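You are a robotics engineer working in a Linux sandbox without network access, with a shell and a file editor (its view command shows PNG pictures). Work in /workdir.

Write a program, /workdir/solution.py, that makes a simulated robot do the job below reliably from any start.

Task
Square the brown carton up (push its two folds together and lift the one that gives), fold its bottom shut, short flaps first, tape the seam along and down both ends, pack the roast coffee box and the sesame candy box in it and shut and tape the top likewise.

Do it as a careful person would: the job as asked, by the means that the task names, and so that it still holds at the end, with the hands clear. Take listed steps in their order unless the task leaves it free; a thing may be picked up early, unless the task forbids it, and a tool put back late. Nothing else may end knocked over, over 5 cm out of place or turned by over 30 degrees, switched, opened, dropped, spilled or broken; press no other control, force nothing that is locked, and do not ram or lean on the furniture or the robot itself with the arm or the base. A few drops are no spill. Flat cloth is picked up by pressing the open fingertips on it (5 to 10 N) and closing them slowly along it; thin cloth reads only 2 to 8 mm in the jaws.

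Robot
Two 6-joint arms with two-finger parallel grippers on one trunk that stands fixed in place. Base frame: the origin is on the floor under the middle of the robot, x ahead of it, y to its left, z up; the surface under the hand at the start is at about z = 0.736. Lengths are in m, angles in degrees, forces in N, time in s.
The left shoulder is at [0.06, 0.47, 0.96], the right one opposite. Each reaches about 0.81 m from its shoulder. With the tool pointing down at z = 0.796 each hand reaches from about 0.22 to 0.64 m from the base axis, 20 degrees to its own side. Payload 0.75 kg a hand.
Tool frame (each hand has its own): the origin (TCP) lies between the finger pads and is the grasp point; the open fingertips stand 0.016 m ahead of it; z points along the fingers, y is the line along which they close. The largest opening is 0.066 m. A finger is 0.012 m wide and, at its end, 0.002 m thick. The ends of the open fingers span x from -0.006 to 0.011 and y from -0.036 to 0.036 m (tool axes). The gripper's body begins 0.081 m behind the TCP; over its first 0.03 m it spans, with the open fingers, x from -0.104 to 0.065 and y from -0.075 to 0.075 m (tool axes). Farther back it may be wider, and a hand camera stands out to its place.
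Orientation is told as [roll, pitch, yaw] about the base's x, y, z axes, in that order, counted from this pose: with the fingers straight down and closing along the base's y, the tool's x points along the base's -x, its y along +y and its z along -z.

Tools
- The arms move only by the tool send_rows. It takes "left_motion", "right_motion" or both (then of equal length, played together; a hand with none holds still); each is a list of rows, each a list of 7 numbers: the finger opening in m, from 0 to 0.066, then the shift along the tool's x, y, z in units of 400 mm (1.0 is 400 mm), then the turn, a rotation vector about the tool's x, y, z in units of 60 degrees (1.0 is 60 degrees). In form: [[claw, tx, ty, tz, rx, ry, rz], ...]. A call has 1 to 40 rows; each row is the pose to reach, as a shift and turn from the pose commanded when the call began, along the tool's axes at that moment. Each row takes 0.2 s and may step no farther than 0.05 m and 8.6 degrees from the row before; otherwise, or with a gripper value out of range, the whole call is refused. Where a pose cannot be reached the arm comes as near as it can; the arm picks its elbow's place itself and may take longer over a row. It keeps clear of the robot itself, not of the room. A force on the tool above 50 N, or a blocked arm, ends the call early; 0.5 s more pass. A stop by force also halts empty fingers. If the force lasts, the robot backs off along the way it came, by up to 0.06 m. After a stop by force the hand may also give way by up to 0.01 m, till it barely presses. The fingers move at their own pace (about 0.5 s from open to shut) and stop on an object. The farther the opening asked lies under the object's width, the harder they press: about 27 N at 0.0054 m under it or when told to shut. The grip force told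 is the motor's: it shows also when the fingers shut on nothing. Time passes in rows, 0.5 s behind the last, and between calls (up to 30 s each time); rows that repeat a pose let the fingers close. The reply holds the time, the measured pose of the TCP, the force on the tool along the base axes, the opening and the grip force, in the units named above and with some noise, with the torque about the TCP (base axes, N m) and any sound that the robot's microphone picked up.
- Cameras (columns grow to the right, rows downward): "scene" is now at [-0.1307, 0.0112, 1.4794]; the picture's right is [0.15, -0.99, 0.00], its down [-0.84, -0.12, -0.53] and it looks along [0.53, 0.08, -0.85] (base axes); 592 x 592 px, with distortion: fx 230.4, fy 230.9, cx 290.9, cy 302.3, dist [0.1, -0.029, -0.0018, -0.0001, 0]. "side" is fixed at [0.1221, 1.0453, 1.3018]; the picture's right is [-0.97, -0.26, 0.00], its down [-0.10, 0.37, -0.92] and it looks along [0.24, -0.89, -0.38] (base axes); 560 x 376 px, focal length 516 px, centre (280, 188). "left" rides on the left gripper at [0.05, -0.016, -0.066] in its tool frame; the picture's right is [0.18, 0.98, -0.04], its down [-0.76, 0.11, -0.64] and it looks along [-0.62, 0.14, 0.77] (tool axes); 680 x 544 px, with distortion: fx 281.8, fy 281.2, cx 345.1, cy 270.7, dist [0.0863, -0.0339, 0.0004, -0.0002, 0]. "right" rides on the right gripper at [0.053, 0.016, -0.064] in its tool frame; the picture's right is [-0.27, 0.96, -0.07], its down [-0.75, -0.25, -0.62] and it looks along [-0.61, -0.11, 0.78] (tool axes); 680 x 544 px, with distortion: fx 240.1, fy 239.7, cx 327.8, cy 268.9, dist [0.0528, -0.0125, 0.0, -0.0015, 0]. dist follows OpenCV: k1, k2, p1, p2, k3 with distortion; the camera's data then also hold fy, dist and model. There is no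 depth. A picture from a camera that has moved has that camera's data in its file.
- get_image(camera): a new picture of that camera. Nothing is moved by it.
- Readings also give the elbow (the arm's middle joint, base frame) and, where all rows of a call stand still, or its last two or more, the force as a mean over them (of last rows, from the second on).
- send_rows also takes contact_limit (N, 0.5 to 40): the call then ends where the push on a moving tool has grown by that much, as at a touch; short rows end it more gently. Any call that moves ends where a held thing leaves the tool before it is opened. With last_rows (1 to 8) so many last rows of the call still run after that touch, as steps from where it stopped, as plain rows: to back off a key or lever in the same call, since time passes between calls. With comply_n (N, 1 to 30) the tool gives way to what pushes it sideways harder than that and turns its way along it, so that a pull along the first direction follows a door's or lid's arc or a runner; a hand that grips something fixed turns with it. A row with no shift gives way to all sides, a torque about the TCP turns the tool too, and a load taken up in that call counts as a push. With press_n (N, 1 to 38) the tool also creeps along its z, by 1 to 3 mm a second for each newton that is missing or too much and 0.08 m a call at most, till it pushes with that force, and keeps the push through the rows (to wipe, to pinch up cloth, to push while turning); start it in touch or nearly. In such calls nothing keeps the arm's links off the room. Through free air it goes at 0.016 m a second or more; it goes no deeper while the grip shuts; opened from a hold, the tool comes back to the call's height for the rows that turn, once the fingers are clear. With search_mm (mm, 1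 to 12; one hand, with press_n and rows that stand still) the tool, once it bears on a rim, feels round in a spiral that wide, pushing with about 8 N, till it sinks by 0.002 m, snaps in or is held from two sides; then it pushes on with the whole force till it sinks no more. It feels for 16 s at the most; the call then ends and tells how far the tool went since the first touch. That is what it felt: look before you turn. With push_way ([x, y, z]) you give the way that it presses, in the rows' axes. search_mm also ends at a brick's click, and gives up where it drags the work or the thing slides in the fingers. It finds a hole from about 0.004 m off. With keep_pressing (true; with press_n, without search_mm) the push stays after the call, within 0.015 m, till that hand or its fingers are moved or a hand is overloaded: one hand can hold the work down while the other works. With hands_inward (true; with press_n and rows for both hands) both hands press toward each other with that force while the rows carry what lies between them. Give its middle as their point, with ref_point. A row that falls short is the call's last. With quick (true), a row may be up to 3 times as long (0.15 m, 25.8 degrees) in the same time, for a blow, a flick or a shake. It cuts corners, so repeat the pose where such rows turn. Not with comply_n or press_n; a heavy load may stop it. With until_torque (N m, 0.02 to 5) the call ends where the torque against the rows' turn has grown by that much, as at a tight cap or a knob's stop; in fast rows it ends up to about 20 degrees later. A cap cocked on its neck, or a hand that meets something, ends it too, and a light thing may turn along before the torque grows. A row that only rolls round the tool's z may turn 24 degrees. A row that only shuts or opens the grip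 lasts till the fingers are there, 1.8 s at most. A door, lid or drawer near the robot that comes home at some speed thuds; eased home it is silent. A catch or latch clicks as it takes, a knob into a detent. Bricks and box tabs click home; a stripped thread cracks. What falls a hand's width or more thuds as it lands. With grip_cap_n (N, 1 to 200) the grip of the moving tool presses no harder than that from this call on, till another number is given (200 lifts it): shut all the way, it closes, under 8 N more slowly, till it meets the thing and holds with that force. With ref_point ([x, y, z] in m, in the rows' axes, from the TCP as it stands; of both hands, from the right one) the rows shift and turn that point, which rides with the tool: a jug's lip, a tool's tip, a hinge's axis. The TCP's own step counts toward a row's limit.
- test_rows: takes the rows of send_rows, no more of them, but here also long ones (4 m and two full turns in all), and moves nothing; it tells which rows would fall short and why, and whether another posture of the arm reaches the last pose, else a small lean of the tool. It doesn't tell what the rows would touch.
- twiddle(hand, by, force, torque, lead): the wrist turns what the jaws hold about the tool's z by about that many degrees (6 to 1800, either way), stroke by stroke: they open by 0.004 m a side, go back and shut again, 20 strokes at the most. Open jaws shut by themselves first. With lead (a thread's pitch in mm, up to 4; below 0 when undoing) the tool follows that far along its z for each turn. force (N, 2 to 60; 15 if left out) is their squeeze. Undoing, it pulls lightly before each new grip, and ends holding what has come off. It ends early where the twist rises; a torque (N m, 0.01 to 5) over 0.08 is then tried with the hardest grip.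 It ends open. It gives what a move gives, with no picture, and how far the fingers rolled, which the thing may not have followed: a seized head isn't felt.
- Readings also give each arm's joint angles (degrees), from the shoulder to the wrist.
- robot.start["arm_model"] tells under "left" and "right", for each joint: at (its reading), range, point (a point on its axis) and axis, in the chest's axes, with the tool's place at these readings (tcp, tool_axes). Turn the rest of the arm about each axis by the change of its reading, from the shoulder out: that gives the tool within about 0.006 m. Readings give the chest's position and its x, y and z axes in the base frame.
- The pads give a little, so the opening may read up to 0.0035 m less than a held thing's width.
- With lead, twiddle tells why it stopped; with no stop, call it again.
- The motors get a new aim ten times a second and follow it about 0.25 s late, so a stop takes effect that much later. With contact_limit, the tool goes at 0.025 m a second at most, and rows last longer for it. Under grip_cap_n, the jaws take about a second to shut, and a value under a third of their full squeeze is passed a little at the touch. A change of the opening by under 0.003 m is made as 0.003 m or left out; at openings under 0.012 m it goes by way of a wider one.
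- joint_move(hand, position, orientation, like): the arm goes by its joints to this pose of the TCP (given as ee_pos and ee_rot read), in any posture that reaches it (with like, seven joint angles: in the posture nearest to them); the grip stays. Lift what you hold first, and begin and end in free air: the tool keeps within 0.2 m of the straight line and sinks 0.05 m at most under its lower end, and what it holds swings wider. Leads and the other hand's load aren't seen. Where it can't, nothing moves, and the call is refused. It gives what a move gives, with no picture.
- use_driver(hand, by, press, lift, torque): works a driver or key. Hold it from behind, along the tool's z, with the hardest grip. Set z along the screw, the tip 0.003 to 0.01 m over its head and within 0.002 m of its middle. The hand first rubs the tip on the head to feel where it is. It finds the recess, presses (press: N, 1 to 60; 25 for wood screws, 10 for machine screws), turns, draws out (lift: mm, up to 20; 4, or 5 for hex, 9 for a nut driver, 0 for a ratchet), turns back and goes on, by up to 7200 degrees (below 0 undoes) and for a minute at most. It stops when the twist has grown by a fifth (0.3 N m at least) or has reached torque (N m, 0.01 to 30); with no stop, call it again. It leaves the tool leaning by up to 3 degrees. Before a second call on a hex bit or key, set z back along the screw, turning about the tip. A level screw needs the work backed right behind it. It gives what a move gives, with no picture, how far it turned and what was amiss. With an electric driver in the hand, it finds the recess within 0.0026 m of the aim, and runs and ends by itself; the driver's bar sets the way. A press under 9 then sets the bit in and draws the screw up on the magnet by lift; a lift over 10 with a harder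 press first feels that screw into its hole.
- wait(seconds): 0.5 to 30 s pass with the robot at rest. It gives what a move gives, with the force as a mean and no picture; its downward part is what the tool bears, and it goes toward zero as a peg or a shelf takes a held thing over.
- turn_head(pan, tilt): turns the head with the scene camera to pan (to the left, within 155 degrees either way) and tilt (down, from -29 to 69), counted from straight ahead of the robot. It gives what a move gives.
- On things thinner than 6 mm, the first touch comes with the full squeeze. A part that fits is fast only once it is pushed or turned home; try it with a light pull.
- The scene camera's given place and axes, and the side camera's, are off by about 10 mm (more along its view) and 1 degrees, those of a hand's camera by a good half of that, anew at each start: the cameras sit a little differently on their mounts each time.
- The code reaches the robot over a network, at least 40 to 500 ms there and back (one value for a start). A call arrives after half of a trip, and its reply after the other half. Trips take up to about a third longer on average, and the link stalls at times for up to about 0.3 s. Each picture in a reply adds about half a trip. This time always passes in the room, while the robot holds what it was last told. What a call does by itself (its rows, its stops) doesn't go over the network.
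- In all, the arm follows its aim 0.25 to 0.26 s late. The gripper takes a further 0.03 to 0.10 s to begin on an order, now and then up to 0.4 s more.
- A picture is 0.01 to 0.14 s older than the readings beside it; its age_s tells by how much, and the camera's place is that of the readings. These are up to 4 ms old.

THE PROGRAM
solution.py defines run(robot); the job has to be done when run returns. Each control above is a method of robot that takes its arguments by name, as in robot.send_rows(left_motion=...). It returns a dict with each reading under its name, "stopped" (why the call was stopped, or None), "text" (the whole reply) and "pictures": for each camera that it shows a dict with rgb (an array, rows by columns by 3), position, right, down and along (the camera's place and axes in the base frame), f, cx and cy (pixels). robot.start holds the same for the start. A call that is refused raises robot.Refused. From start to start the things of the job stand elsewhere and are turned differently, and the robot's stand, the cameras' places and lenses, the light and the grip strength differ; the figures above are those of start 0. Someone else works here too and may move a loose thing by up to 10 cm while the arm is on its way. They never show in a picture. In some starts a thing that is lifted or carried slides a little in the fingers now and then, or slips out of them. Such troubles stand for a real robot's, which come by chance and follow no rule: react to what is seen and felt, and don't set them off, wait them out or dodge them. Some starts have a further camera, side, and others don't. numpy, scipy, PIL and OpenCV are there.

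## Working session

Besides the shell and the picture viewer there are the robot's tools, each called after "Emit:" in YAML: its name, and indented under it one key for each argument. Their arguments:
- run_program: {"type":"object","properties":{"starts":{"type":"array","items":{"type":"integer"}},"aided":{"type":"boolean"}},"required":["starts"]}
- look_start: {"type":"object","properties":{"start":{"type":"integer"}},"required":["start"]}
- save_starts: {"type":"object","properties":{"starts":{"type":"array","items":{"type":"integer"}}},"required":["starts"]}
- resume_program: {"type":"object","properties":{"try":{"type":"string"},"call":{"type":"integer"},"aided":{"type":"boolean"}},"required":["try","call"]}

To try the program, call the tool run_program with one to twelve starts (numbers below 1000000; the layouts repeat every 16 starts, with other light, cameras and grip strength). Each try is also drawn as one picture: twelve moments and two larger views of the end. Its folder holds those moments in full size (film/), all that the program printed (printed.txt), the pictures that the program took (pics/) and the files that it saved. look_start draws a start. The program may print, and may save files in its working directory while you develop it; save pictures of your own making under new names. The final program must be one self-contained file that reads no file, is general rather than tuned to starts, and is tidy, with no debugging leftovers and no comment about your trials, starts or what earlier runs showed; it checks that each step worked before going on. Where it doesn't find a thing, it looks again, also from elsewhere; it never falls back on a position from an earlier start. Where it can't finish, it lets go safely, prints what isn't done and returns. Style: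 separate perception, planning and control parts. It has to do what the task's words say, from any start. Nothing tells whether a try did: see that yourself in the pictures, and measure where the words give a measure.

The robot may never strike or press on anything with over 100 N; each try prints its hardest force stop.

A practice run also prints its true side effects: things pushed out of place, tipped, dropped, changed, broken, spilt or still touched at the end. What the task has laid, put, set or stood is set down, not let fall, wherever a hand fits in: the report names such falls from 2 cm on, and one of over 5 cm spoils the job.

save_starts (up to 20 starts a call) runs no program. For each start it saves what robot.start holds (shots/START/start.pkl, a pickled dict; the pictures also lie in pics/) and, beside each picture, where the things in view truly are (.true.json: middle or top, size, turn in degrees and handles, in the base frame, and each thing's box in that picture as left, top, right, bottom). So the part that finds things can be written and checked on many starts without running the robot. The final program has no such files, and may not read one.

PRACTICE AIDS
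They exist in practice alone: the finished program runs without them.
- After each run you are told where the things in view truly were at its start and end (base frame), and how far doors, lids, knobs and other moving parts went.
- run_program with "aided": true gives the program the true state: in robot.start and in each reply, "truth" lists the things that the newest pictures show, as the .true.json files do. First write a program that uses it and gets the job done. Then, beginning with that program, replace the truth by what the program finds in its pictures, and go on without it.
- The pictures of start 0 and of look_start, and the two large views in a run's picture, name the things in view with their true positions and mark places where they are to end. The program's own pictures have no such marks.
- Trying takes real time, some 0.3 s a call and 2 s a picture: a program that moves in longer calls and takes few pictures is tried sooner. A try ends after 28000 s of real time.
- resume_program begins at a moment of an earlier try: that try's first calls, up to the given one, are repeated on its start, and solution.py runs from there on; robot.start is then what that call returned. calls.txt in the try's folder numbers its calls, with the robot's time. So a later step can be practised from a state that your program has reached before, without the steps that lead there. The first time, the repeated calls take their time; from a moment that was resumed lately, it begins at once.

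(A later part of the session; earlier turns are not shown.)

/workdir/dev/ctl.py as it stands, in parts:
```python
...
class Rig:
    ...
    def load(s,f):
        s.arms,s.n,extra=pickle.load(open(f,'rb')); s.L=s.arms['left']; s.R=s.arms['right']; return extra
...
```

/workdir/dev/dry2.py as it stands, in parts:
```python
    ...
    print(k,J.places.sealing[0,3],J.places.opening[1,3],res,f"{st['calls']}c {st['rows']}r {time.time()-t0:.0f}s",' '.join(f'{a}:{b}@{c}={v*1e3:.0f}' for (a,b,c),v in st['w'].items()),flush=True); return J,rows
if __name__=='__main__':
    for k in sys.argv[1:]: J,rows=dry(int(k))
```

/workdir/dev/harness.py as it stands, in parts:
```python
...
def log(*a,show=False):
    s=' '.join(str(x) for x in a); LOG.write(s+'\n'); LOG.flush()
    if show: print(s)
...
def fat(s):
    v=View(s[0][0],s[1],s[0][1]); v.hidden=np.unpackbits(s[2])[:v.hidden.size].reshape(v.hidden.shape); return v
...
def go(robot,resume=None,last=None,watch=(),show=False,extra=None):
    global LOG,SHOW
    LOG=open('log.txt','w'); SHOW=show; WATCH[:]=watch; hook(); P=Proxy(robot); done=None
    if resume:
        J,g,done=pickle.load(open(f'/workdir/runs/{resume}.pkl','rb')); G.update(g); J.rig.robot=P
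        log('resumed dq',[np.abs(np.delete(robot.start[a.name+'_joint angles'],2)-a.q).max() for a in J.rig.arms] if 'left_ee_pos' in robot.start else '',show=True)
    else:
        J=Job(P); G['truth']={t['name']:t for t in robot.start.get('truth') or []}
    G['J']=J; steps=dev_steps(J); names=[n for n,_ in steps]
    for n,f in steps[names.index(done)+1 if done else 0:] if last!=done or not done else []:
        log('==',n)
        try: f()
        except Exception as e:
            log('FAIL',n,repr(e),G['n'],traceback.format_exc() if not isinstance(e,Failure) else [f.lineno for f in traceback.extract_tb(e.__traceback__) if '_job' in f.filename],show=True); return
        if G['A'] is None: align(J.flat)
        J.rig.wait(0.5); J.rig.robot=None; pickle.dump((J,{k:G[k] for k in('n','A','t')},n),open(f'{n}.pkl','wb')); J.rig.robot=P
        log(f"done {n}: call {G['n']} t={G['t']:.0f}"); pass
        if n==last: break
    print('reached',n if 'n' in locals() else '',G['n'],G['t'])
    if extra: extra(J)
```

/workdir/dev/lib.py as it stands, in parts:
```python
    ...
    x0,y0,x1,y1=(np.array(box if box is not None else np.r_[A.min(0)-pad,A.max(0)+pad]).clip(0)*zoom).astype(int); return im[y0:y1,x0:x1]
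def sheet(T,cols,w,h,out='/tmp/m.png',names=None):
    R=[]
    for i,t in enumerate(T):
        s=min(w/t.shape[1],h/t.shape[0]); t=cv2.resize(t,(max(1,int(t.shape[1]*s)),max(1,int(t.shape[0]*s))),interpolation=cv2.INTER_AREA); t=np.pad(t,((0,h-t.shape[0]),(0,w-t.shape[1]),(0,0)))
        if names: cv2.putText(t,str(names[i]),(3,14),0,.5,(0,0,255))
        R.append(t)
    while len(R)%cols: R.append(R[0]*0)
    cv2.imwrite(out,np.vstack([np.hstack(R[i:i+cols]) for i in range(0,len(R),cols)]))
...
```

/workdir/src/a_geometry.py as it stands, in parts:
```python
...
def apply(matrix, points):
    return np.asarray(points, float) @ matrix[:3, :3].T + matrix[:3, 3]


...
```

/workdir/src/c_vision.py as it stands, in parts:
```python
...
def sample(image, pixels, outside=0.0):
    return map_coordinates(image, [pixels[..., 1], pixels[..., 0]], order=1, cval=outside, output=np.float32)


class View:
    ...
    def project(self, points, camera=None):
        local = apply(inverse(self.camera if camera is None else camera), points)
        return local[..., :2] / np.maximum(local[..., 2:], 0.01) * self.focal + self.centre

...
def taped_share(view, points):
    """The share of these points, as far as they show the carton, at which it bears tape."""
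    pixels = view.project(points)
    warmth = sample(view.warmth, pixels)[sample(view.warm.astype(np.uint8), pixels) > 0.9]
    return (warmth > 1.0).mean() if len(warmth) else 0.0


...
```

Emit:
run_program:
  starts: [32,36,41,44,46,48,52,57]
  aided: true

```text
start 32: the program ran to its end; ended at 950 s after 607 calls; force stops 0; side effects: none; picture: runs/088_start32/film.png
truly, at the start (base frame, m): roast coffee box middle [0.576, 0.08, 0.768], turned -14.0 degrees; brown carton inside top [0.383, -0.102, 0.815], turned -113.0 degrees; sesame candy box middle [0.372, 0.085, 0.758], turned -22.0 degrees; brown carton back bottom flap middle [0.284, -0.224, 0.747], turned to 0.0 degrees (shut 90.0, open 0.0); brown carton back wall middle [0.366, -0.258, 0.747], turned to 178.0 degrees (shut 90.0, open 0.0); brown carton right bottom flap middle [0.274, -0.258, 0.741], turned to -0.0 degrees (shut 90.0, open 0.0); brown carton front bottom flap middle [0.342, -0.085, 0.738], turned to 0.0 degrees (shut 90.0, open 0.0); brown carton left bottom flap middle [0.359, -0.054, 0.744], turned to 0.0 degrees (shut 90.0, open 0.0); brown carton left wall middle [0.437, -0.087, 0.744], turned to 2.0 degrees (shut 90.0, open 0.0); brown carton back top flap middle [0.448, -0.292, 0.747], turned to 0.0 degrees (shut 90.0, open 0.0); yellow lantern pane middle [0.601, 0.911, 0.791], turned -97.0 degrees; brown carton front top flap middle [0.506, -0.153, 0.738], turned to 0.0 degrees (shut 90.0, open 0.0); brown carton left top flap middle [0.516, -0.119, 0.744], turned to 0.0 degrees (shut 90.0, open 0.0); red lantern pane middle [0.653, 0.905, 0.791], turned -97.0 degrees
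truly, at the end (base frame, m): brown carton middle [0.357, -0.129, 0.789], turned 156.0 degrees; roast coffee box middle [0.321, -0.027, 0.776], turned -111.0 degrees; brown carton inside top [0.388, -0.059, 0.744], turned 156.0 degrees; sesame candy box middle [0.397, -0.059, 0.763], turned -113.0 degrees; red tape gun middle [0.415, -0.538, 0.765], turned -33.0 degrees
truly, parts that move: brown carton back bottom flap turns from 90 (shut) to 0 (open) degrees: 0 at the start, -24.9 to 90.7 on the way, 90 at the end; brown carton back wall turns from 90 (shut) to 0 (open) degrees: 178 at the start, 45 to 178 on the way, 92 at the end; brown carton right bottom flap turns from 90 (shut) to 0 (open) degrees: -0 at the start, -0.7 to 102.7 on the way, 89.7 at the end; brown carton front bottom flap turns from 90 (shut) to 0 (open) degrees: 0 at the start, -82.9 to 90.3 on the way, 90 at the end; brown carton left bottom flap turns from 90 (shut) to 0 (open) degrees: 0 at the start, -4.9 to 107 on the way, 89.7 at the end; brown carton left wall turns from 90 (shut) to 0 (open) degrees: 2 at the start, 2 to 135 on the way, 88 at the end; brown carton back top flap turns from 90 (shut) to 0 (open) degrees: 0 at the start, -25.2 to 90.6 on the way, 90.3 at the end; brown carton front top flap turns from 90 (shut) to 0 (open) degrees: 0 at the start, -83.1 to 90.3 on the way, 90.3 at the end
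STOP 231 fold_short_flaps:462<fold:506 stopped in row 1 (left hand): the held thing left the tool; the commanded pose is now the measured one
reached park 607 950.0

start 36: the program ran to its end; ended at 1090 s after 638 calls; force stops 0; side effects: none; picture: runs/088_start36/film.png
truly, at the start (base frame, m): roast coffee box middle [0.572, 0.076, 0.771], turned 53.0 degrees; brown carton inside top [0.491, -0.133, 0.821], turned -99.0 degrees; sesame candy box middle [0.41, 0.189, 0.761], turned -169.0 degrees; brown carton back bottom flap middle [0.424, -0.274, 0.754], turned to 0.0 degrees (shut 90.0, open 0.0); brown carton right bottom flap middle [0.422, -0.309, 0.747], turned to -0.0 degrees (shut 90.0, open 0.0); brown carton front bottom flap middle [0.448, -0.126, 0.744], turned to 0.0 degrees (shut 90.0, open 0.0); brown carton back wall middle [0.512, -0.288, 0.754], turned to 178.0 degrees (shut 90.0, open 0.0); brown carton left bottom flap middle [0.457, -0.092, 0.751], turned to 0.0 degrees (shut 90.0, open 0.0); brown carton left wall middle [0.541, -0.105, 0.751], turned to 2.0 degrees (shut 90.0, open 0.0); red tape gun middle [0.46, -0.447, 0.772], turned -39.0 degrees; brown carton back top flap middle [0.599, -0.302, 0.754], turned to 0.0 degrees (shut 90.0, open 0.0); yellow lantern pane middle [0.598, 0.924, 0.805], turned -96.0 degrees; brown carton front top flap middle [0.623, -0.154, 0.744], turned to 0.0 degrees (shut 90.0, open 0.0); brown carton left top flap middle [0.625, -0.118, 0.751], turned to 0.0 degrees (shut 90.0, open 0.0); red lantern pane middle [0.656, 0.918, 0.805], turned -96.0 degrees
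truly, at the end (base frame, m): brown carton middle [0.356, -0.129, 0.795], turned 156.0 degrees; roast coffee box middle [0.323, -0.027, 0.778], turned 66.0 degrees; brown carton inside top [0.388, -0.059, 0.75], turned 156.0 degrees; sesame candy box middle [0.395, -0.061, 0.765], turned 66.0 degrees; red tape gun middle [0.463, -0.451, 0.772], turned -39.0 degrees
truly, parts that move: brown carton back bottom flap turns from 90 (shut) to 0 (open) degrees: 0 at the start, -27 to 90.6 on the way, 90 at the end; brown carton right bottom flap turns from 90 (shut) to 0 (open) degrees: -0 at the start, -0.8 to 108.1 on the way, 89.7 at the end; brown carton front bottom flap turns from 90 (shut) to 0 (open) degrees: 0 at the start, -80.9 to 90.3 on the way, 90 at the end; brown carton back wall turns from 90 (shut) to 0 (open) degrees: 178 at the start, 45 to 178 on the way, 92.4 at the end; brown carton left bottom flap turns from 90 (shut) to 0 (open) degrees: 0 at the start, -5.2 to 115.5 on the way, 89.7 at the end; brown carton left wall turns from 90 (shut) to 0 (open) degrees: 2 at the start, 2 to 135 on the way, 87.6 at the end; brown carton back top flap turns from 90 (shut) to 0 (open) degrees: 0 at the start, -26.3 to 90.6 on the way, 90.3 at the end; brown carton front top flap turns from 90 (shut) to 0 (open) degrees: 0 at the start, -83.1 to 90.3 on the way, 90.3 at the end
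114 Trying again, because the fingers came down on something
reached park 638 1090.3

start 41: the program ran to its end; ended at 1194 s after 681 calls; force stops 0; side effects: none; picture: runs/088_start41/film.png
truly, at the start (base frame, m): brown carton middle [0.375, -0.104, 0.739], turned -29.0 degrees; roast coffee box middle [0.578, 0.057, 0.766], turned 120.0 degrees; brown carton inside top [0.353, -0.143, 0.816], turned -29.0 degrees; sesame candy box middle [0.268, 0.178, 0.757], turned -150.0 degrees; brown carton left bottom flap middle [0.303, -0.161, 0.746], turned to 0.0 degrees (shut 90.0, open 0.0); brown carton front bottom flap middle [0.332, -0.182, 0.739], turned to 0.0 degrees (shut 90.0, open 0.0); brown carton back bottom flap middle [0.463, -0.254, 0.749], turned to 0.0 degrees (shut 90.0, open 0.0); brown carton left wall middle [0.344, -0.087, 0.746], turned to 2.0 degrees (shut 90.0, open 0.0); brown carton back wall middle [0.506, -0.176, 0.749], turned to 178.0 degrees (shut 90.0, open 0.0); brown carton left top flap middle [0.385, -0.012, 0.746], turned to 0.0 degrees (shut 90.0, open 0.0); brown carton front top flap middle [0.418, -0.026, 0.739], turned to 0.0 degrees (shut 90.0, open 0.0); brown carton back top flap middle [0.549, -0.098, 0.749], turned to 0.0 degrees (shut 90.0, open 0.0); brown carton right top flap middle [0.578, -0.118, 0.742], turned to -0.0 degrees (shut 90.0, open 0.0); red tape gun middle [0.465, -0.517, 0.767], turned 56.0 degrees
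truly, at the end (base frame, m): brown carton middle [0.345, -0.134, 0.79], turned 153.0 degrees; roast coffee box middle [0.32, -0.034, 0.773], turned 66.0 degrees; brown carton inside top [0.38, -0.066, 0.745], turned 153.0 degrees; sesame candy box middle [0.392, -0.065, 0.762], turned -116.0 degrees; red tape gun middle [0.469, -0.522, 0.767], turned 52.0 degrees
truly, parts that move: brown carton left bottom flap turns from 90 (shut) to 0 (open) degrees: 0 at the start, -5 to 105 on the way, 89.7 at the end; brown carton front bottom flap turns from 90 (shut) to 0 (open) degrees: 0 at the start, -83.6 to 90.3 on the way, 90 at the end; brown carton back bottom flap turns from 90 (shut) to 0 (open) degrees: 0 at the start, -23.4 to 90.7 on the way, 90 at the end; brown carton left wall turns from 90 (shut) to 0 (open) degrees: 2 at the start, 2 to 135 on the way, 88.8 at the end; brown carton back wall turns from 90 (shut) to 0 (open) degrees: 178 at the start, 45 to 178 on the way, 91.2 at the end; brown carton left top flap turns from 90 (shut) to 0 (open) degrees: 0 at the start, -0.6 to 104.1 on the way, 90 at the end; brown carton front top flap turns from 90 (shut) to 0 (open) degrees: 0 at the start, -83.4 to 90.3 on the way, 90.3 at the end; brown carton back top flap turns from 90 (shut) to 0 (open) degrees: 0 at the start, -25.5 to 90.8 on the way, 90.3 at the end
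340 Trying again, because the seam is not taped all along
STOP 563 fold_short_flaps:462<fold:506 stopped in row 4 (left hand): the held thing left the tool; the commanded pose is now the measured one
reached park 681 1193.8

start 44: the program ran to its end; ended at 840 s after 520 calls; force stops 0; side effects: none; picture: runs/088_start44/film.png
truly, at the start (base frame, m): roast coffee box middle [0.406, 0.014, 0.776], turned 104.0 degrees; brown carton inside top [0.577, -0.158, 0.824], turned 177.0 degrees; sesame candy box middle [0.517, 0.035, 0.766], turned 172.0 degrees; yellow lantern pane middle [0.485, 0.833, 0.806], turned -89.0 degrees; brown carton back top flap middle [0.421, -0.285, 0.756], turned to 0.0 degrees (shut 90.0, open 0.0); brown carton right top flap middle [0.386, -0.279, 0.75], turned to -0.0 degrees (shut 90.0, open 0.0); red lantern pane middle [0.542, 0.834, 0.806], turned -89.0 degrees; brown carton front top flap middle [0.571, -0.291, 0.747], turned to 0.0 degrees (shut 90.0, open 0.0); brown carton left top flap middle [0.606, -0.289, 0.754], turned to 0.0 degrees (shut 90.0, open 0.0); brown carton back wall middle [0.425, -0.196, 0.756], turned to 178.0 degrees (shut 90.0, open 0.0); brown carton right wall middle [0.39, -0.194, 0.75], turned to 2.0 degrees (shut 90.0, open 0.0); green lantern pane middle [0.596, 0.835, 0.806], turned -89.0 degrees; red tape gun middle [0.458, -0.61, 0.774], turned -33.0 degrees; red lantern pane middle [0.48, 0.933, 0.806], turned -89.0 degrees; brown carton left wall middle [0.61, -0.204, 0.754], turned to 2.0 degrees (shut 90.0, open 0.0); pine pane holder middle [0.54, 0.884, 0.758], turned -89.0 degrees
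truly, at the end (base frame, m): brown carton middle [0.353, -0.14, 0.872], turned -30.0 degrees; roast coffee box middle [0.351, 0.341, 0.776], turned 156.0 degrees; brown carton inside top [0.391, -0.074, 0.916], turned -30.0 degrees; sesame candy box middle [0.602, 0.338, 0.766], turned 166.0 degrees; red tape gun middle [0.468, -0.62, 0.774], turned -37.0 degrees; brown carton back bottom flap middle [0.413, -0.042, 0.922], turned to 90.3 degrees (shut 90.0, open 0.0); brown carton back wall middle [0.432, -0.009, 0.872], turned to 91.5 degrees (shut 90.0, open 0.0); brown carton left bottom flap middle [0.328, -0.039, 0.919], turned to 90.0 degrees (shut 90.0, open 0.0); brown carton left wall middle [0.296, -0.019, 0.872], turned to 88.5 degrees (shut 90.0, open 0.0); brown carton front bottom flap middle [0.372, -0.107, 0.922], turned to 90.3 degrees (shut 90.0, open 0.0); brown carton right bottom flap middle [0.457, -0.11, 0.919], turned to 90.0 degrees (shut 90.0, open 0.0); brown carton back top flap middle [0.432, -0.01, 0.783], turned to 1.6 degrees (shut 90.0, open 0.0); brown carton right wall middle [0.49, -0.13, 0.872], turned to 88.5 degrees (shut 90.0, open 0.0); brown carton left top flap middle [0.296, -0.019, 0.787], turned to -0.0 degrees (shut 90.0, open 0.0); brown carton right top flap middle [0.49, -0.13, 0.787], turned to -0.0 degrees (shut 90.0, open 0.0); brown carton front top flap middle [0.353, -0.14, 0.783], turned to 0.1 degrees (shut 90.0, open 0.0)
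truly, parts that move: brown carton back top flap turns from 90 (shut) to 0 (open) degrees: 0 at the start, -0.8 to 4.4 on the way, 1.6 at the end; brown carton right top flap turns from 90 (shut) to 0 (open) degrees: -0 at the start, -0.1 to 0.4 on the way, -0 at the end; brown carton front top flap turns from 90 (shut) to 0 (open) degrees: 0 at the start, -1.9 to 2.4 on the way, 0.1 at the end; brown carton left top flap turns from 90 (shut) to 0 (open) degrees: 0 at the start, -0.1 to 0 on the way, -0 at the end; brown carton back wall turns from 90 (shut) to 0 (open) degrees: 178 at the start, 45 to 178 on the way, 91.5 at the end; brown carton right wall turns from 90 (shut) to 0 (open) degrees: 2 at the start, 2 to 135 on the way, 88.5 at the end; brown carton left wall turns from 90 (shut) to 0 (open) degrees: 2 at the start, 2 to 135 on the way, 88.5 at the end; brown carton back bottom flap turns from 90 (shut) to 0 (open) degrees: 0 at the start, -23.8 to 90.6 on the way, 90.3 at the end
374 Trying again, because the seam is not taped all along
447 Trying again, because the seam is not taped all along
FAIL tape Failure('the seam is not taped all along') 520 [817, 694, 701, 20]

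start 46: the program ran to its end; ended at 1015 s after 626 calls; force stops 0; side effects: none; picture: runs/088_start46/film.png
truly, at the start (base frame, m): brown carton middle [0.327, -0.134, 0.738], turned -95.0 degrees; roast coffee box middle [0.301, 0.06, 0.766], turned -4.0 degrees; brown carton inside top [0.282, -0.13, 0.814], turned -95.0 degrees; sesame candy box middle [0.468, -0.005, 0.756], turned -4.0 degrees; brown carton back wall middle [0.314, -0.283, 0.747], turned to 178.0 degrees (shut 90.0, open 0.0); brown carton back top flap middle [0.402, -0.291, 0.747], turned to 0.0 degrees (shut 90.0, open 0.0); brown carton front top flap middle [0.415, -0.141, 0.738], turned to 0.0 degrees (shut 90.0, open 0.0); brown carton left wall middle [0.33, -0.099, 0.744], turned to 2.0 degrees (shut 90.0, open 0.0); brown carton back bottom flap middle [0.225, -0.275, 0.747], turned to 0.0 degrees (shut 90.0, open 0.0); brown carton left top flap middle [0.415, -0.106, 0.744], turned to 0.0 degrees (shut 90.0, open 0.0); brown carton front bottom flap middle [0.238, -0.126, 0.738], turned to 0.0 degrees (shut 90.0, open 0.0); brown carton left bottom flap middle [0.245, -0.091, 0.744], turned to 0.0 degrees (shut 90.0, open 0.0)
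truly, at the end (base frame, m): brown carton middle [0.357, -0.137, 0.788], turned 154.0 degrees; roast coffee box middle [0.326, -0.029, 0.773], turned -114.0 degrees; brown carton inside top [0.391, -0.068, 0.744], turned 154.0 degrees; sesame candy box middle [0.398, -0.067, 0.759], turned -115.0 degrees; red tape gun middle [0.428, -0.607, 0.765], turned -2.0 degrees; yellow lantern pane middle [0.443, 0.827, 0.796], turned -90.0 degrees; red lantern pane middle [0.5, 0.827, 0.796], turned -90.0 degrees
truly, parts that move: brown carton back wall turns from 90 (shut) to 0 (open) degrees: 178 at the start, 45 to 178 on the way, 92.5 at the end; brown carton back top flap turns from 90 (shut) to 0 (open) degrees: 0 at the start, -25.4 to 90.5 on the way, 90.3 at the end; brown carton front top flap turns from 90 (shut) to 0 (open) degrees: 0 at the start, -82.2 to 90.3 on the way, 90.3 at the end; brown carton left wall turns from 90 (shut) to 0 (open) degrees: 2 at the start, 2 to 135 on the way, 87.5 at the end; brown carton back bottom flap turns from 90 (shut) to 0 (open) degrees: 0 at the start, -24.5 to 90.6 on the way, 90 at the end; brown carton left top flap turns from 90 (shut) to 0 (open) degrees: 0 at the start, -1.1 to 103.9 on the way, 90 at the end; brown carton front bottom flap turns from 90 (shut) to 0 (open) degrees: 0 at the start, -82.1 to 90.3 on the way, 90 at the end; brown carton left bottom flap turns from 90 (shut) to 0 (open) degrees: 0 at the start, -5.1 to 108.9 on the way, 89.7 at the end
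STOP 286 lift_gun:572<tape:690 stopped in row 8 (right hand): the held thing left the tool; the commanded pose is now the measured one
287 Trying again, because stopped in row 8 (right hand): the held thing left the tool; the com
reached park 626 1015.3

start 48: the program ran to its end; ended at 214 s after 108 calls; force stops 0; side effects: none; picture: runs/088_start48/film.png
truly, at the start (base frame, m): roast coffee box middle [0.576, 0.081, 0.768], turned -14.0 degrees; brown carton inside top [0.383, -0.102, 0.815], turned -112.0 degrees; sesame candy box middle [0.372, 0.085, 0.758], turned -21.0 degrees; brown carton back wall middle [0.366, -0.257, 0.747], turned to 178.0 degrees (shut 90.0, open 0.0); brown carton back bottom flap middle [0.284, -0.223, 0.747], turned to 0.0 degrees (shut 90.0, open 0.0); brown carton right wall middle [0.353, -0.29, 0.741], turned to 2.0 degrees (shut 90.0, open 0.0); brown carton right bottom flap middle [0.275, -0.257, 0.741], turned to -0.0 degrees (shut 90.0, open 0.0); brown carton back top flap middle [0.449, -0.291, 0.747], turned to 0.0 degrees (shut 90.0, open 0.0); brown carton front bottom flap middle [0.342, -0.085, 0.738], turned to 0.0 degrees (shut 90.0, open 0.0); brown carton right top flap middle [0.431, -0.322, 0.741], turned to -0.0 degrees (shut 90.0, open 0.0); brown carton left wall middle [0.437, -0.086, 0.744], turned to 2.0 degrees (shut 90.0, open 0.0); brown carton left bottom flap middle [0.359, -0.054, 0.744], turned to 0.0 degrees (shut 90.0, open 0.0); brown carton front top flap middle [0.506, -0.153, 0.738], turned to 0.0 degrees (shut 90.0, open 0.0); brown carton left top flap middle [0.516, -0.119, 0.744], turned to 0.0 degrees (shut 90.0, open 0.0); yellow lantern pane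 middle [0.6, 0.912, 0.791], turned -97.0 degrees; carton leaflet middle [0.728, -0.26, 0.869], turned -95.0 degrees
truly, at the end (base frame, m): brown carton middle [0.424, -0.119, 0.738], turned -112.0 degrees; roast coffee box middle [0.401, 0.424, 0.768], turned -8.0 degrees; brown carton inside top [0.383, -0.102, 0.815], turned -112.0 degrees; sesame candy box middle [0.372, 0.085, 0.758], turned -21.0 degrees; red tape gun middle [0.418, -0.532, 0.765], turned -29.0 degrees; brown carton right top flap middle [0.431, -0.322, 0.741], turned to -0.0 degrees (shut 90.0, open 0.0)
truly, parts that move: brown carton back wall turns from 90 (shut) to 0 (open) degrees: 178 at the start, 178 to 178 on the way, 178 at the end; brown carton back bottom flap turns from 90 (shut) to 0 (open) degrees: 0 at the start, 0 to 0 on the way, 0 at the end; brown carton right wall turns from 90 (shut) to 0 (open) degrees: 2 at the start, 2 to 2 on the way, 2 at the end; brown carton right bottom flap turns from 90 (shut) to 0 (open) degrees: -0 at the start, -0 to -0 on the way, -0 at the end; brown carton back top flap turns from 90 (shut) to 0 (open) degrees: 0 at the start, 0 to 0 on the way, 0 at the end; brown carton front bottom flap turns from 90 (shut) to 0 (open) degrees: 0 at the start, 0 to 0 on the way, 0 at the end; brown carton right top flap turns from 90 (shut) to 0 (open) degrees: -0 at the start, -0 to -0 on the way, -0 at the end; brown carton left wall turns from 90 (shut) to 0 (open) degrees: 2 at the start, 2 to 2 on the way, 2 at the end
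90 Trying again, because the right hand cannot take the sesame candy box
99 Trying again, because the right hand cannot take the sesame candy box
FAIL room Failure('the right hand cannot take the sesame candy box') 108 [817, 192, 249, 204, 20]

start 52: the program ran to its end; ended at 1001 s after 645 calls; force stops 0; side effects: none; picture: runs/088_start52/film.png
truly, at the start (base frame, m): brown carton middle [0.535, -0.14, 0.744], turned -99.0 degrees; roast coffee box middle [0.572, 0.075, 0.771], turned 53.0 degrees; brown carton inside top [0.491, -0.133, 0.821], turned -99.0 degrees; sesame candy box middle [0.411, 0.188, 0.761], turned -169.0 degrees; brown carton left bottom flap middle [0.457, -0.092, 0.751], turned to 0.0 degrees (shut 90.0, open 0.0); brown carton back bottom flap middle [0.424, -0.274, 0.754], turned to 0.0 degrees (shut 90.0, open 0.0); brown carton front bottom flap middle [0.447, -0.126, 0.744], turned to 0.0 degrees (shut 90.0, open 0.0); brown carton back wall middle [0.512, -0.288, 0.754], turned to 178.0 degrees (shut 90.0, open 0.0); brown carton left wall middle [0.541, -0.105, 0.751], turned to 2.0 degrees (shut 90.0, open 0.0); brown carton back top flap middle [0.599, -0.302, 0.754], turned to 0.0 degrees (shut 90.0, open 0.0); brown carton left top flap middle [0.625, -0.119, 0.751], turned to 0.0 degrees (shut 90.0, open 0.0); brown carton front top flap middle [0.623, -0.154, 0.744], turned to 0.0 degrees (shut 90.0, open 0.0); red tape gun middle [0.46, -0.447, 0.772], turned -39.0 degrees
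truly, at the end (base frame, m): brown carton middle [0.39, -0.122, 0.795], turned 162.0 degrees; roast coffee box middle [0.347, -0.022, 0.778], turned 74.0 degrees; brown carton inside top [0.413, -0.049, 0.75], turned 162.0 degrees; sesame candy box middle [0.419, -0.046, 0.765], turned 73.0 degrees; red tape gun middle [0.463, -0.45, 0.772], turned -41.0 degrees
truly, parts that move: brown carton left bottom flap turns from 90 (shut) to 0 (open) degrees: 0 at the start, -4.9 to 108.3 on the way, 89.7 at the end; brown carton back bottom flap turns from 90 (shut) to 0 (open) degrees: 0 at the start, -24.8 to 90.7 on the way, 90 at the end; brown carton front bottom flap turns from 90 (shut) to 0 (open) degrees: 0 at the start, -83.5 to 90.3 on the way, 90 at the end; brown carton back wall turns from 90 (shut) to 0 (open) degrees: 178 at the start, 45 to 178 on the way, 92.5 at the end; brown carton left wall turns from 90 (shut) to 0 (open) degrees: 2 at the start, 2 to 135 on the way, 87.5 at the end; brown carton back top flap turns from 90 (shut) to 0 (open) degrees: 0 at the start, -25.8 to 90.5 on the way, 90.3 at the end; brown carton left top flap turns from 90 (shut) to 0 (open) degrees: 0 at the start, -0.2 to 105.5 on the way, 90 at the end; brown carton front top flap turns from 90 (shut) to 0 (open) degrees: 0 at the start, -83.3 to 90.3 on the way, 90.3 at the end
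STOP 262 fold_short_flaps:462<fold:506 stopped in row 1 (left hand): the held thing left the tool; the commanded pose is now the measured one
reached park 645 1000.6

start 57: the program ran to its end; ended at 1032 s after 597 calls; force stops 0; side effects: none; picture: runs/088_start57/film.png
truly, at the start (base frame, m): brown carton middle [0.375, -0.104, 0.739], turned -29.0 degrees; roast coffee box middle [0.578, 0.057, 0.766], turned 120.0 degrees; brown carton inside top [0.353, -0.143, 0.816], turned -29.0 degrees; sesame candy box middle [0.268, 0.178, 0.757], turned -150.0 degrees; brown carton left bottom flap middle [0.303, -0.161, 0.746], turned to 0.0 degrees (shut 90.0, open 0.0); yellow lantern pane middle [0.364, 0.954, 0.797], turned -88.0 degrees; brown carton left wall middle [0.344, -0.087, 0.746], turned to 2.0 degrees (shut 90.0, open 0.0); red lantern pane middle [0.419, 0.957, 0.797], turned -88.0 degrees; brown carton front bottom flap middle [0.332, -0.182, 0.739], turned to 0.0 degrees (shut 90.0, open 0.0); green lantern pane middle [0.475, 0.959, 0.797], turned -88.0 degrees; brown carton left top flap middle [0.385, -0.012, 0.746], turned to 0.0 degrees (shut 90.0, open 0.0); brown carton front top flap middle [0.418, -0.026, 0.739], turned to 0.0 degrees (shut 90.0, open 0.0); brown carton back bottom flap middle [0.463, -0.254, 0.749], turned to 0.0 degrees (shut 90.0, open 0.0); pine pane holder middle [0.419, 1.005, 0.75], turned -88.0 degrees; brown carton back wall middle [0.506, -0.176, 0.749], turned to 178.0 degrees (shut 90.0, open 0.0); red lantern pane middle [0.36, 1.052, 0.797], turned -88.0 degrees
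truly, at the end (base frame, m): brown carton middle [0.351, -0.148, 0.79], turned 149.0 degrees; roast coffee box middle [0.327, -0.043, 0.773], turned 63.0 degrees; brown carton inside top [0.391, -0.083, 0.745], turned 149.0 degrees; sesame candy box middle [0.397, -0.081, 0.76], turned -122.0 degrees; red tape gun middle [0.469, -0.514, 0.767], turned 54.0 degrees
truly, parts that move: brown carton left bottom flap turns from 90 (shut) to 0 (open) degrees: 0 at the start, -5 to 108.4 on the way, 89.7 at the end; brown carton left wall turns from 90 (shut) to 0 (open) degrees: 2 at the start, 2 to 135 on the way, 87.5 at the end; brown carton front bottom flap turns from 90 (shut) to 0 (open) degrees: 0 at the start, -82.3 to 90.3 on the way, 90 at the end; brown carton left top flap turns from 90 (shut) to 0 (open) degrees: 0 at the start, -0.7 to 103.9 on the way, 90 at the end; brown carton front top flap turns from 90 (shut) to 0 (open) degrees: 0 at the start, -83 to 90.3 on the way, 90.3 at the end; brown carton back bottom flap turns from 90 (shut) to 0 (open) degrees: 0 at the start, -25.1 to 90.7 on the way, 90 at the end; brown carton back wall turns from 90 (shut) to 0 (open) degrees: 178 at the start, 45 to 178 on the way, 92.5 at the end; brown carton back top flap turns from 90 (shut) to 0 (open) degrees: 0 at the start, -26 to 90.5 on the way, 90.3 at the end
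reached park 597 1032.1
```

```bash
cd /workdir; grep -n "check_seal" runs/088_start44/log.txt runs/088_start41/log.txt | cut -c1-260; sed -n 24,70p runs/088_start48/log.txt | grep -v "^  " | cut -c1-200
```

```text
runs/088_start44/log.txt:312:372 see_carton [check_seal:697<tape:694] [ 0.399 -0.067  0.868] h-28.5 tilt0 c88 [90 90 90 90] err [4 3 0][8 1 0][6 3 1][5 1 1] | bbf=90 btf=1 bw=92 fbf=90 ftf=2 lbf=90 ltf=-0 lw=88 rbf=90 rtf=-0 rw=88 sup [0.99] 0.1s
runs/088_start44/log.txt:388:445 see_carton [check_seal:697<tape:694] [ 0.403 -0.069  0.868] h-28.7 tilt0 c88 [90 90 90 90] err [4 3 0][7 1 0][6 2 1][5 0 1] | bbf=90 btf=1 bw=92 fbf=90 ftf=-0 lbf=90 ltf=-0 lw=88 rbf=90 rtf=-0 rw=88 sup [0.98] 0.1s
runs/088_start44/log.txt:464:518 see_carton [check_seal:697<tape:694] [ 0.405 -0.07   0.868] h-28.9 tilt0 c88 [90 90 90 90] err [4 2 0][8 1 0][6 3 1][5 0 1] | bbf=90 btf=2 bw=92 fbf=90 ftf=0 lbf=90 ltf=-0 lw=88 rbf=90 rtf=-0 rw=88 sup [0.99] 0.1s
runs/088_start41/log.txt:278:338 see_carton [check_seal:697<tape:694] [ 0.4   -0.054  0.863] h-27.9 tilt0 c88 [90 90 90 90] err [ 2 -2  0][ 3 -3  0][ 2 -3  0][ 2 -3  0] | bbf=90 btf=1 bw=91 fbf=90 ftf=0 lbf=90 ltf=-0 lw=89 rbf=90 rtf=0 rw=89 sup [0.98] 0.2s
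runs/088_start41/log.txt:355:414 see_carton [check_seal:697<tape:694] [ 0.402 -0.056  0.863] h-27.8 tilt0 c88 [90 90 90 90] err [ 1 -2  0][ 3 -3  0][ 2 -2  0][ 2 -3  0] | bbf=90 btf=1 bw=91 fbf=90 ftf=1 lbf=90 ltf=-0 lw=89 rbf=90 rtf=0 rw=89 sup [0.98] 0.2s
runs/088_start41/log.txt:590:675 see_carton [check_seal:697<tape:694] [ 0.386 -0.064  0.788] h-26.3 tilt0 c91 [90 90 90 90] err [ 2 -2  0][ 3 -2  0][ 2 -2 -1][ 2 -3 -1] | bbf=90 btf=90 bw=91 fbf=90 ftf=90 lbf=90 ltf=90 lw=89 rtf=90 rw=89 sup [0.92] 0.1s
done cal: call 60 t=131
== places
64 see_gun [choose_places:182] [ 0.416 -0.531  0.736] -29 err [6 1 0] handle [6 1 0] sup [0.92, 0.92] 0.4s
done places: call 67 t=141
== room1
69 see_box [set_aside:246<make_room:192] roast  [0.577 0.076 0.736] 166 err [ 0 -2 -1] 0.7 size [-5 -3 -3] sup [0.97, 0.85] 0.2s
73 see_box [take_box:207<set_aside:252<make_room:192] roast  [0.578 0.077 0.736] 166 err [ 2 -1  1] 0.7 size [1 1 1] sup [0.99, 0.76] 0.3s
done room1: call 87 t=180
== room
89 see_box [set_aside:246<make_room:192] sesame [ 0.696 -0.415  0.736] 86 err [ 323 -500   -2] -72.4 size [-8 -5 -4] sup [0.71, 0.69] 0.2s
90 Trying again, because the right hand cannot take the sesame candy box
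98 see_box [set_aside:246<make_room:192] sesame [ 0.696 -0.415  0.736] 86 err [ 323 -500   -2] -72.3 size [-8 -5 -3] sup [0.71, 0.69] 0.2s
99 Trying again, because the right hand cannot take the sesame candy box
107 see_box [set_aside:246<make_room:192] sesame [ 0.696 -0.415  0.736] 86 err [ 323 -500   -2] -72.4 size [-8 -5 -3] sup [0.71, 0.69] 0.2s
FAIL room Failure('the right hand cannot take the sesame candy box') 108 [817, 192, 249, 204, 20]
```

```bash
cd /workdir/dev && cat > seal.py <<'EOF'
from harness import *
import glob,sys
def seals(pat):
    for d in sorted(glob.glob('/workdir/runs/'+pat)):
        if not os.path.exists(d+'/log.txt'): continue
        for l in open(d+'/log.txt'):
            if 'see_carton [check_seal' in l:
                n=int(l.split()[0]); D=pickle.load(open(f'{d}/v{n:03d}_carton.pkl','rb'))
                if D['result'] is not None: yield d[14:],n,fat(D['views'][0]),D['result']
def crop(v,c,txt,size=310):
    p=v.project(c.rim[:3,3]).astype(int); im=np.clip(v.rgb*170,0,255).astype(np.uint8)[p[1]-50:p[1]+74,p[0]-62:p[0]+62]
    im=cv2.resize(im,(size,size),interpolation=cv2.INTER_CUBIC); cv2.putText(im,txt,(3,14),0,0.45,(0,0,255),1); return im
if __name__=='__main__':
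    ims=[]
    for pat in sys.argv[1:]:
        for r,n,v,c in seals(pat):
            seam = apply(c.rim, [(a, b, CARD / 2) for a in np.linspace(-0.1, 0.1, 21) for b in (-0.006, 0.006)]); end = apply(c.rim, [(-END, 0, -d) for d in np.linspace(0.008, 0.03, 6)])
            w=lambda P:sample(v.warmth,v.project(P))
            side=apply(c.rim, [(a, b, CARD / 2) for a in np.linspace(-0.1, 0.1, 21) for b in (-0.05, 0.05)])
            print(r,n,round(taped_share(v,seam),2),round(taped_share(v,end),2),'seam',np.percentile(w(seam),(10,50,90)).round(2),'end',w(end).round(2),'card',np.median(w(side)).round(2))
            ims.append(crop(v,c,f'{r} {n}'))
    while len(ims)%4: ims.append(ims[0]*0)
    cv2.imwrite('/tmp/m.png',np.vstack([np.hstack(ims[i:i+4]) for i in range(0,len(ims),4)])[...,::-1])
EOF
python3 seal.py '088_*'
```

```text
088_start32 343 1.0 1.0 seam [1.23 1.35 1.42] end [1.77 1.91 1.9  1.87 1.86 1.88] card 0.5
088_start32 601 1.0 1.0 seam [1.26 1.4  1.45] end [1.63 1.76 1.82 1.85 1.82 1.78] card 0.5
088_start36 369 1.0 1.0 seam [1.36 1.47 1.53] end [1.94 2.05 2.01 2.   2.01 2.01] card 0.5
088_start36 632 1.0 1.0 seam [1.33 1.46 1.55] end [1.8  1.87 1.86 1.88 1.89 1.88] card 0.51
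088_start41 338 1.0 0.0 seam [1.35 1.45 1.5 ] end [0.77 0.7  0.69 0.7  0.71 0.72] card 0.47
088_start41 414 1.0 1.0 seam [1.35 1.45 1.5 ] end [1.61 1.56 1.56 1.57 1.57 1.56] card 0.47
088_start41 675 1.0 1.0 seam [1.31 1.44 1.49] end [1.52 1.48 1.45 1.43 1.42 1.41] card 0.48
088_start44 372 0.0 1.0 seam [0.87 0.93 0.97] end [1.98 2.17 2.16 2.16 2.19 2.22] card 0.44
088_start44 445 0.0 1.0 seam [0.86 0.93 0.97] end [1.93 2.14 2.18 2.2  2.21 2.21] card 0.44
088_start44 518 0.0 1.0 seam [0.86 0.94 0.98] end [2.01 2.23 2.26 2.24 2.19 2.16] card 0.44
088_start46 355 1.0 1.0 seam [1.37 1.44 1.51] end [1.64 1.76 1.73 1.69 1.69 1.69] card 0.48
088_start46 620 1.0 1.0 seam [1.35 1.44 1.49] end [1.66 1.66 1.64 1.62 1.6  1.58] card 0.48
088_start52 377 1.0 1.0 seam [1.77 1.93 2.01] end [2.54 2.6  2.56 2.56 2.52 2.31] card 0.58
088_start52 639 1.0 1.0 seam [1.72 1.93 2.02] end [2.83 2.93 2.78 2.67 2.67 2.7 ] card 0.59
088_start57 334 1.0 1.0 seam [1.4  1.49 1.53] end [1.59 1.69 1.65 1.6  1.59 1.59] card 0.49
088_start57 591 1.0 1.0 seam [1.35 1.48 1.55] end [1.4  1.47 1.48 1.47 1.45 1.43] card 0.5
```

View /tmp/m.png

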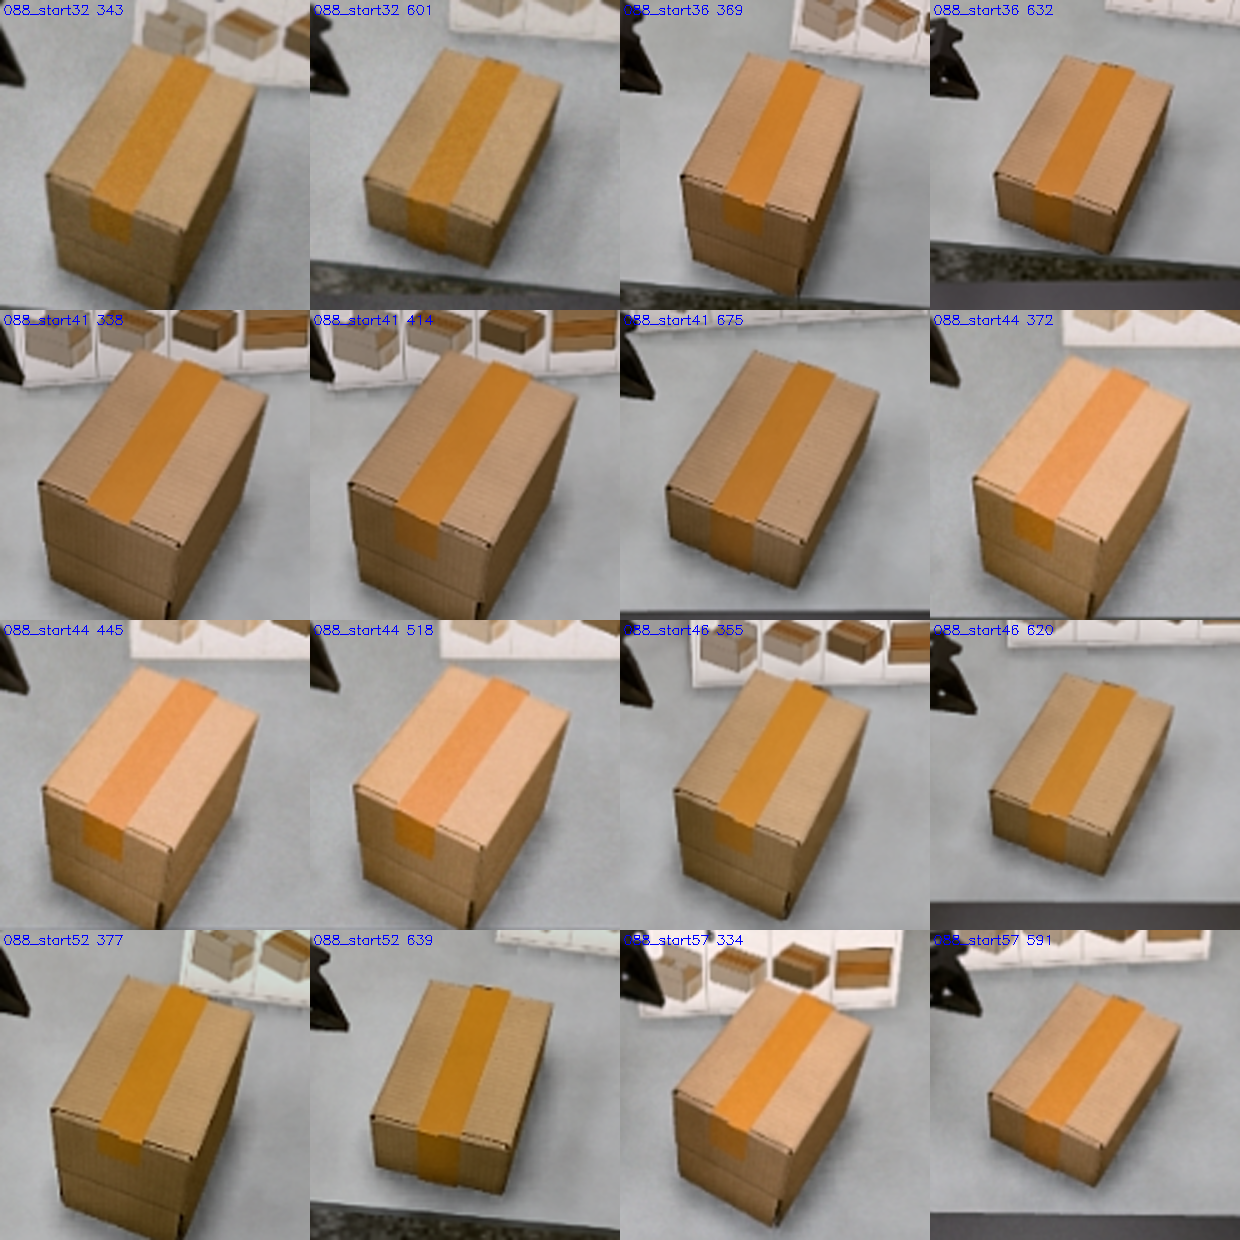

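```bash
cd /workdir && awk '/lay_strip:6[5-7]|heard/ && NR>250 && NR<272' runs/088_start41/log.txt | cut -c1-140; echo; awk '/lay_strip:6[5-7]|heard/ && NR>328 && NR<350' runs/088_start41/log.txt | cut -c1-140; sed -n 359,380p src/c_vision.py
```

```text
  313 547s [lay_strip:656<tape:692] l [412  21 931] lag[ 0 -1  0] F[ 2 -3 23] g0.0
  heard 314 rip, rip, rip
  314 552s [roll:625<lay_strip:658<tape:692] r [ 338  -11 1112] lag[-2  3 -2] F[ 0 -3  3] g22.0 nose[-26  -2  15]
  heard 315 rip, rip, rip
  315 556s [roll:625<lay_strip:658<tape:692] r [ 241   44 1084] lag[-1  0 -2] F[ 0 -4  0] g22.0 nose[-81   1  12]
  heard 316 rip
  316 558s [roll:625<lay_strip:658<tape:692] r [ 191   71 1056] lag[-2  1 -2] F[ 0 -8  0] g22.0 nose[-105    0   12]
  317 560s [roll:625<lay_strip:661<tape:692] r [ 182   74 1044] lag[ 1  0 -2] F[-1  1  4] g22.9 nose[-111    0    3]
  318 561s [roll:625<lay_strip:661<tape:692] r [ 181   76 1044] lag[ 0  0 -2] F[ 1 -8  1] g22.9 nose[-114    1    2]
  319 562s [roll:625<lay_strip:661<tape:692] r [ 181   77 1044] lag[-2  0 -2] F[ 1 -7  1] g22.9 nose[-115    1    2]
  320 563s [roll:625<lay_strip:661<tape:692] r [ 179   77 1044] lag[-3  2 -2] F[ 2 -8  2] g22.9 nose[-116    0    1]
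  321 564s [roll:625<lay_strip:661<tape:692] r [ 175   79 1044] lag[-2  1 -2] F[ 3 -7  1] g22.9 nose[-121    0    1]
  322 564s [roll:625<lay_strip:661<tape:692] r [ 167   81 1032] lag[ 4  1 10] F[ 2 -9 -5] g22.0 nose[-133   -5  -13]
  323 566s [roll:625<lay_strip:664<tape:692] r [ 178   81 1016] lag[-8  0  4] F[-3  3 -2] g22.6 nose[-118    1  -24]
  324 567s [roll:625<lay_strip:665<tape:692] r [ 180   79 1008] lag[-10   2   2] F[-4  3 -1] g22.9 nose[-115    0  -32]
  325 569s [roll:625<lay_strip:668<tape:692] r [ 208   62 1034] lag[-9  5  2] F[-2 10 -4] g22.9 nose[-114   -2  -35]
  heard 326 snap
  326 570s [roll:625<lay_strip:668<tape:692] r [ 219   55 1042] lag[-8  4  1] F[-2 10 -4] g22.9 nose[-116   -2  -35]
  327 574s [lay_strip:673<tape:692] r [ 162   41 1121] lag[ 0  0 -2] F[ 1  2 -7] g22.6 nose[-161  -39   42]
  328 576s [lay_strip:674<tape:692] l [412  20 932] lag[ 0  1 -1] F[ 1 -1 -2] g0.0
  329 578s [lay_strip:675<tape:692] l [ 401   90 1001] lag[1 0 1] F[ 4 -3  0] g0.0

  heard 391 rip
  391 694s [roll:625<lay_strip:658<tape:692] r [ 244   43 1086] lag[-2  2 -1] F[ 1 -6 -1] g22.0 nose[-79  -1  12]
  heard 392 rip, rip
  392 696s [roll:625<lay_strip:658<tape:692] r [ 193   71 1057] lag[-2  1 -1] F[ 1 -8  0] g22.0 nose[-104    0   11]
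  393 698s [roll:625<lay_strip:661<tape:692] r [ 184   73 1045] lag[ 2  2 -1] F[ 0 -3  4] g22.9 nose[-111   -1    2]
  394 698s [roll:625<lay_strip:661<tape:692] r [ 183   75 1044] lag[0 1 0] F[ 1 -8  0] g23.2 nose[-114    0    0]
  395 700s [roll:625<lay_strip:661<tape:692] r [ 184   76 1045] lag[-3  2 -1] F[ 2 -6  0] g23.2 nose[-114    0    0]
  396 700s [roll:625<lay_strip:661<tape:692] r [ 182   78 1045] lag[-4  1 -1] F[ 1 -8  1] g23.2 nose[-116    0    0]
  397 701s [roll:625<lay_strip:661<tape:692] r [ 178   80 1044] lag[-3  1  0] F[ 1 -8  0] g23.2 nose[-121    0    0]
  398 702s [roll:625<lay_strip:661<tape:692] r [ 172   82 1044] lag[0 0 0] F[ 1 -7 -1] g23.2 nose[-127   -1   -1]
  399 703s [roll:625<lay_strip:661<tape:692] r [ 167   82 1036] lag[3 2 8] F[ 2 -8 -4] g22.0 nose[-134   -5  -12]
  400 705s [roll:625<lay_strip:664<tape:692] r [ 177   81 1020] lag[-5  1  2] F[-4  2 -1] g22.3 nose[-120    0  -22]
  heard 401 rip
  401 706s [roll:625<lay_strip:665<tape:692] r [ 183   80 1011] lag[-11   3   1] F[-2  4 -1] g23.5 nose[-113    0  -30]
  402 708s [roll:625<lay_strip:668<tape:692] r [ 212   62 1037] lag[-11   4   0] F[-2 10 -5] g23.5 nose[-112   -1  -34]
  heard 403 snap
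  403 709s [roll:625<lay_strip:668<tape:692] r [ 223   56 1045] lag[-9  4  1] F[-2 10 -4] g23.5 nose[-114   -1  -35]
  404 713s [lay_strip:673<tape:692] r [ 165   40 1124] lag[ 0  1 -2] F[-1  2 -8] g22.9 nose[-160  -40   42]
  405 715s [lay_strip:674<tape:692] l [420  16 937] lag[-4  2 -6] F[-1  1 -3] g0.0
  406 717s [lay_strip:675<tape:692] l [ 407   87 1002] lag[-1  0  1] F[ 3 -4 -2] g0.0
def find_box(views, room, name):
    """A box lying on the bench on one of its long faces, or None."""
    bench, size, colour = room.bench, np.array(BOX_SIZES[name]), box_colour(views[0], name)
    views = [view.creams() for view in views]
    template = framed_rectangle(size[0] + 0.02, size[1] + 0.03, 0.04)
    on_bench = (room.inside > 0) | (Plan.GRID[0] < 0.35)
    x, y, angle = Plan(views[0], bench + size[2] / 2).match([(colour - 0.1, template)], range(0, 180, 15), on_bench)
    results = []
    for order, odds in (([0, 1, 2], 1.0), ([0, 2, 1], 0.8)):
        guess = Box(name, placed((x, y, bench, angle)), size[order])

        def shape(change):
            return guess.changed(change).shape()

        start = settle(views, shape, np.zeros(10), (0.01, 0.01, 0, 0, 0, 15, 0, 0, 0, 0))
        result = fit(views, shape, start, (0.02, 0.02, 0, 0, 0, 10, 0.025, 0.001, 0.0005, 0.0005), 4, settled=True)
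        covered = views[0].silhouette(shape(result.values))
        plausible = result.good and (colour * covered).sum() > 0.15 * (covered & ~views[0].hidden).sum()
        results.append((result.support * odds * plausible, guess.changed(result.values) if plausible else None))
    return max(results, key=lambda result: result[0])[1]
```

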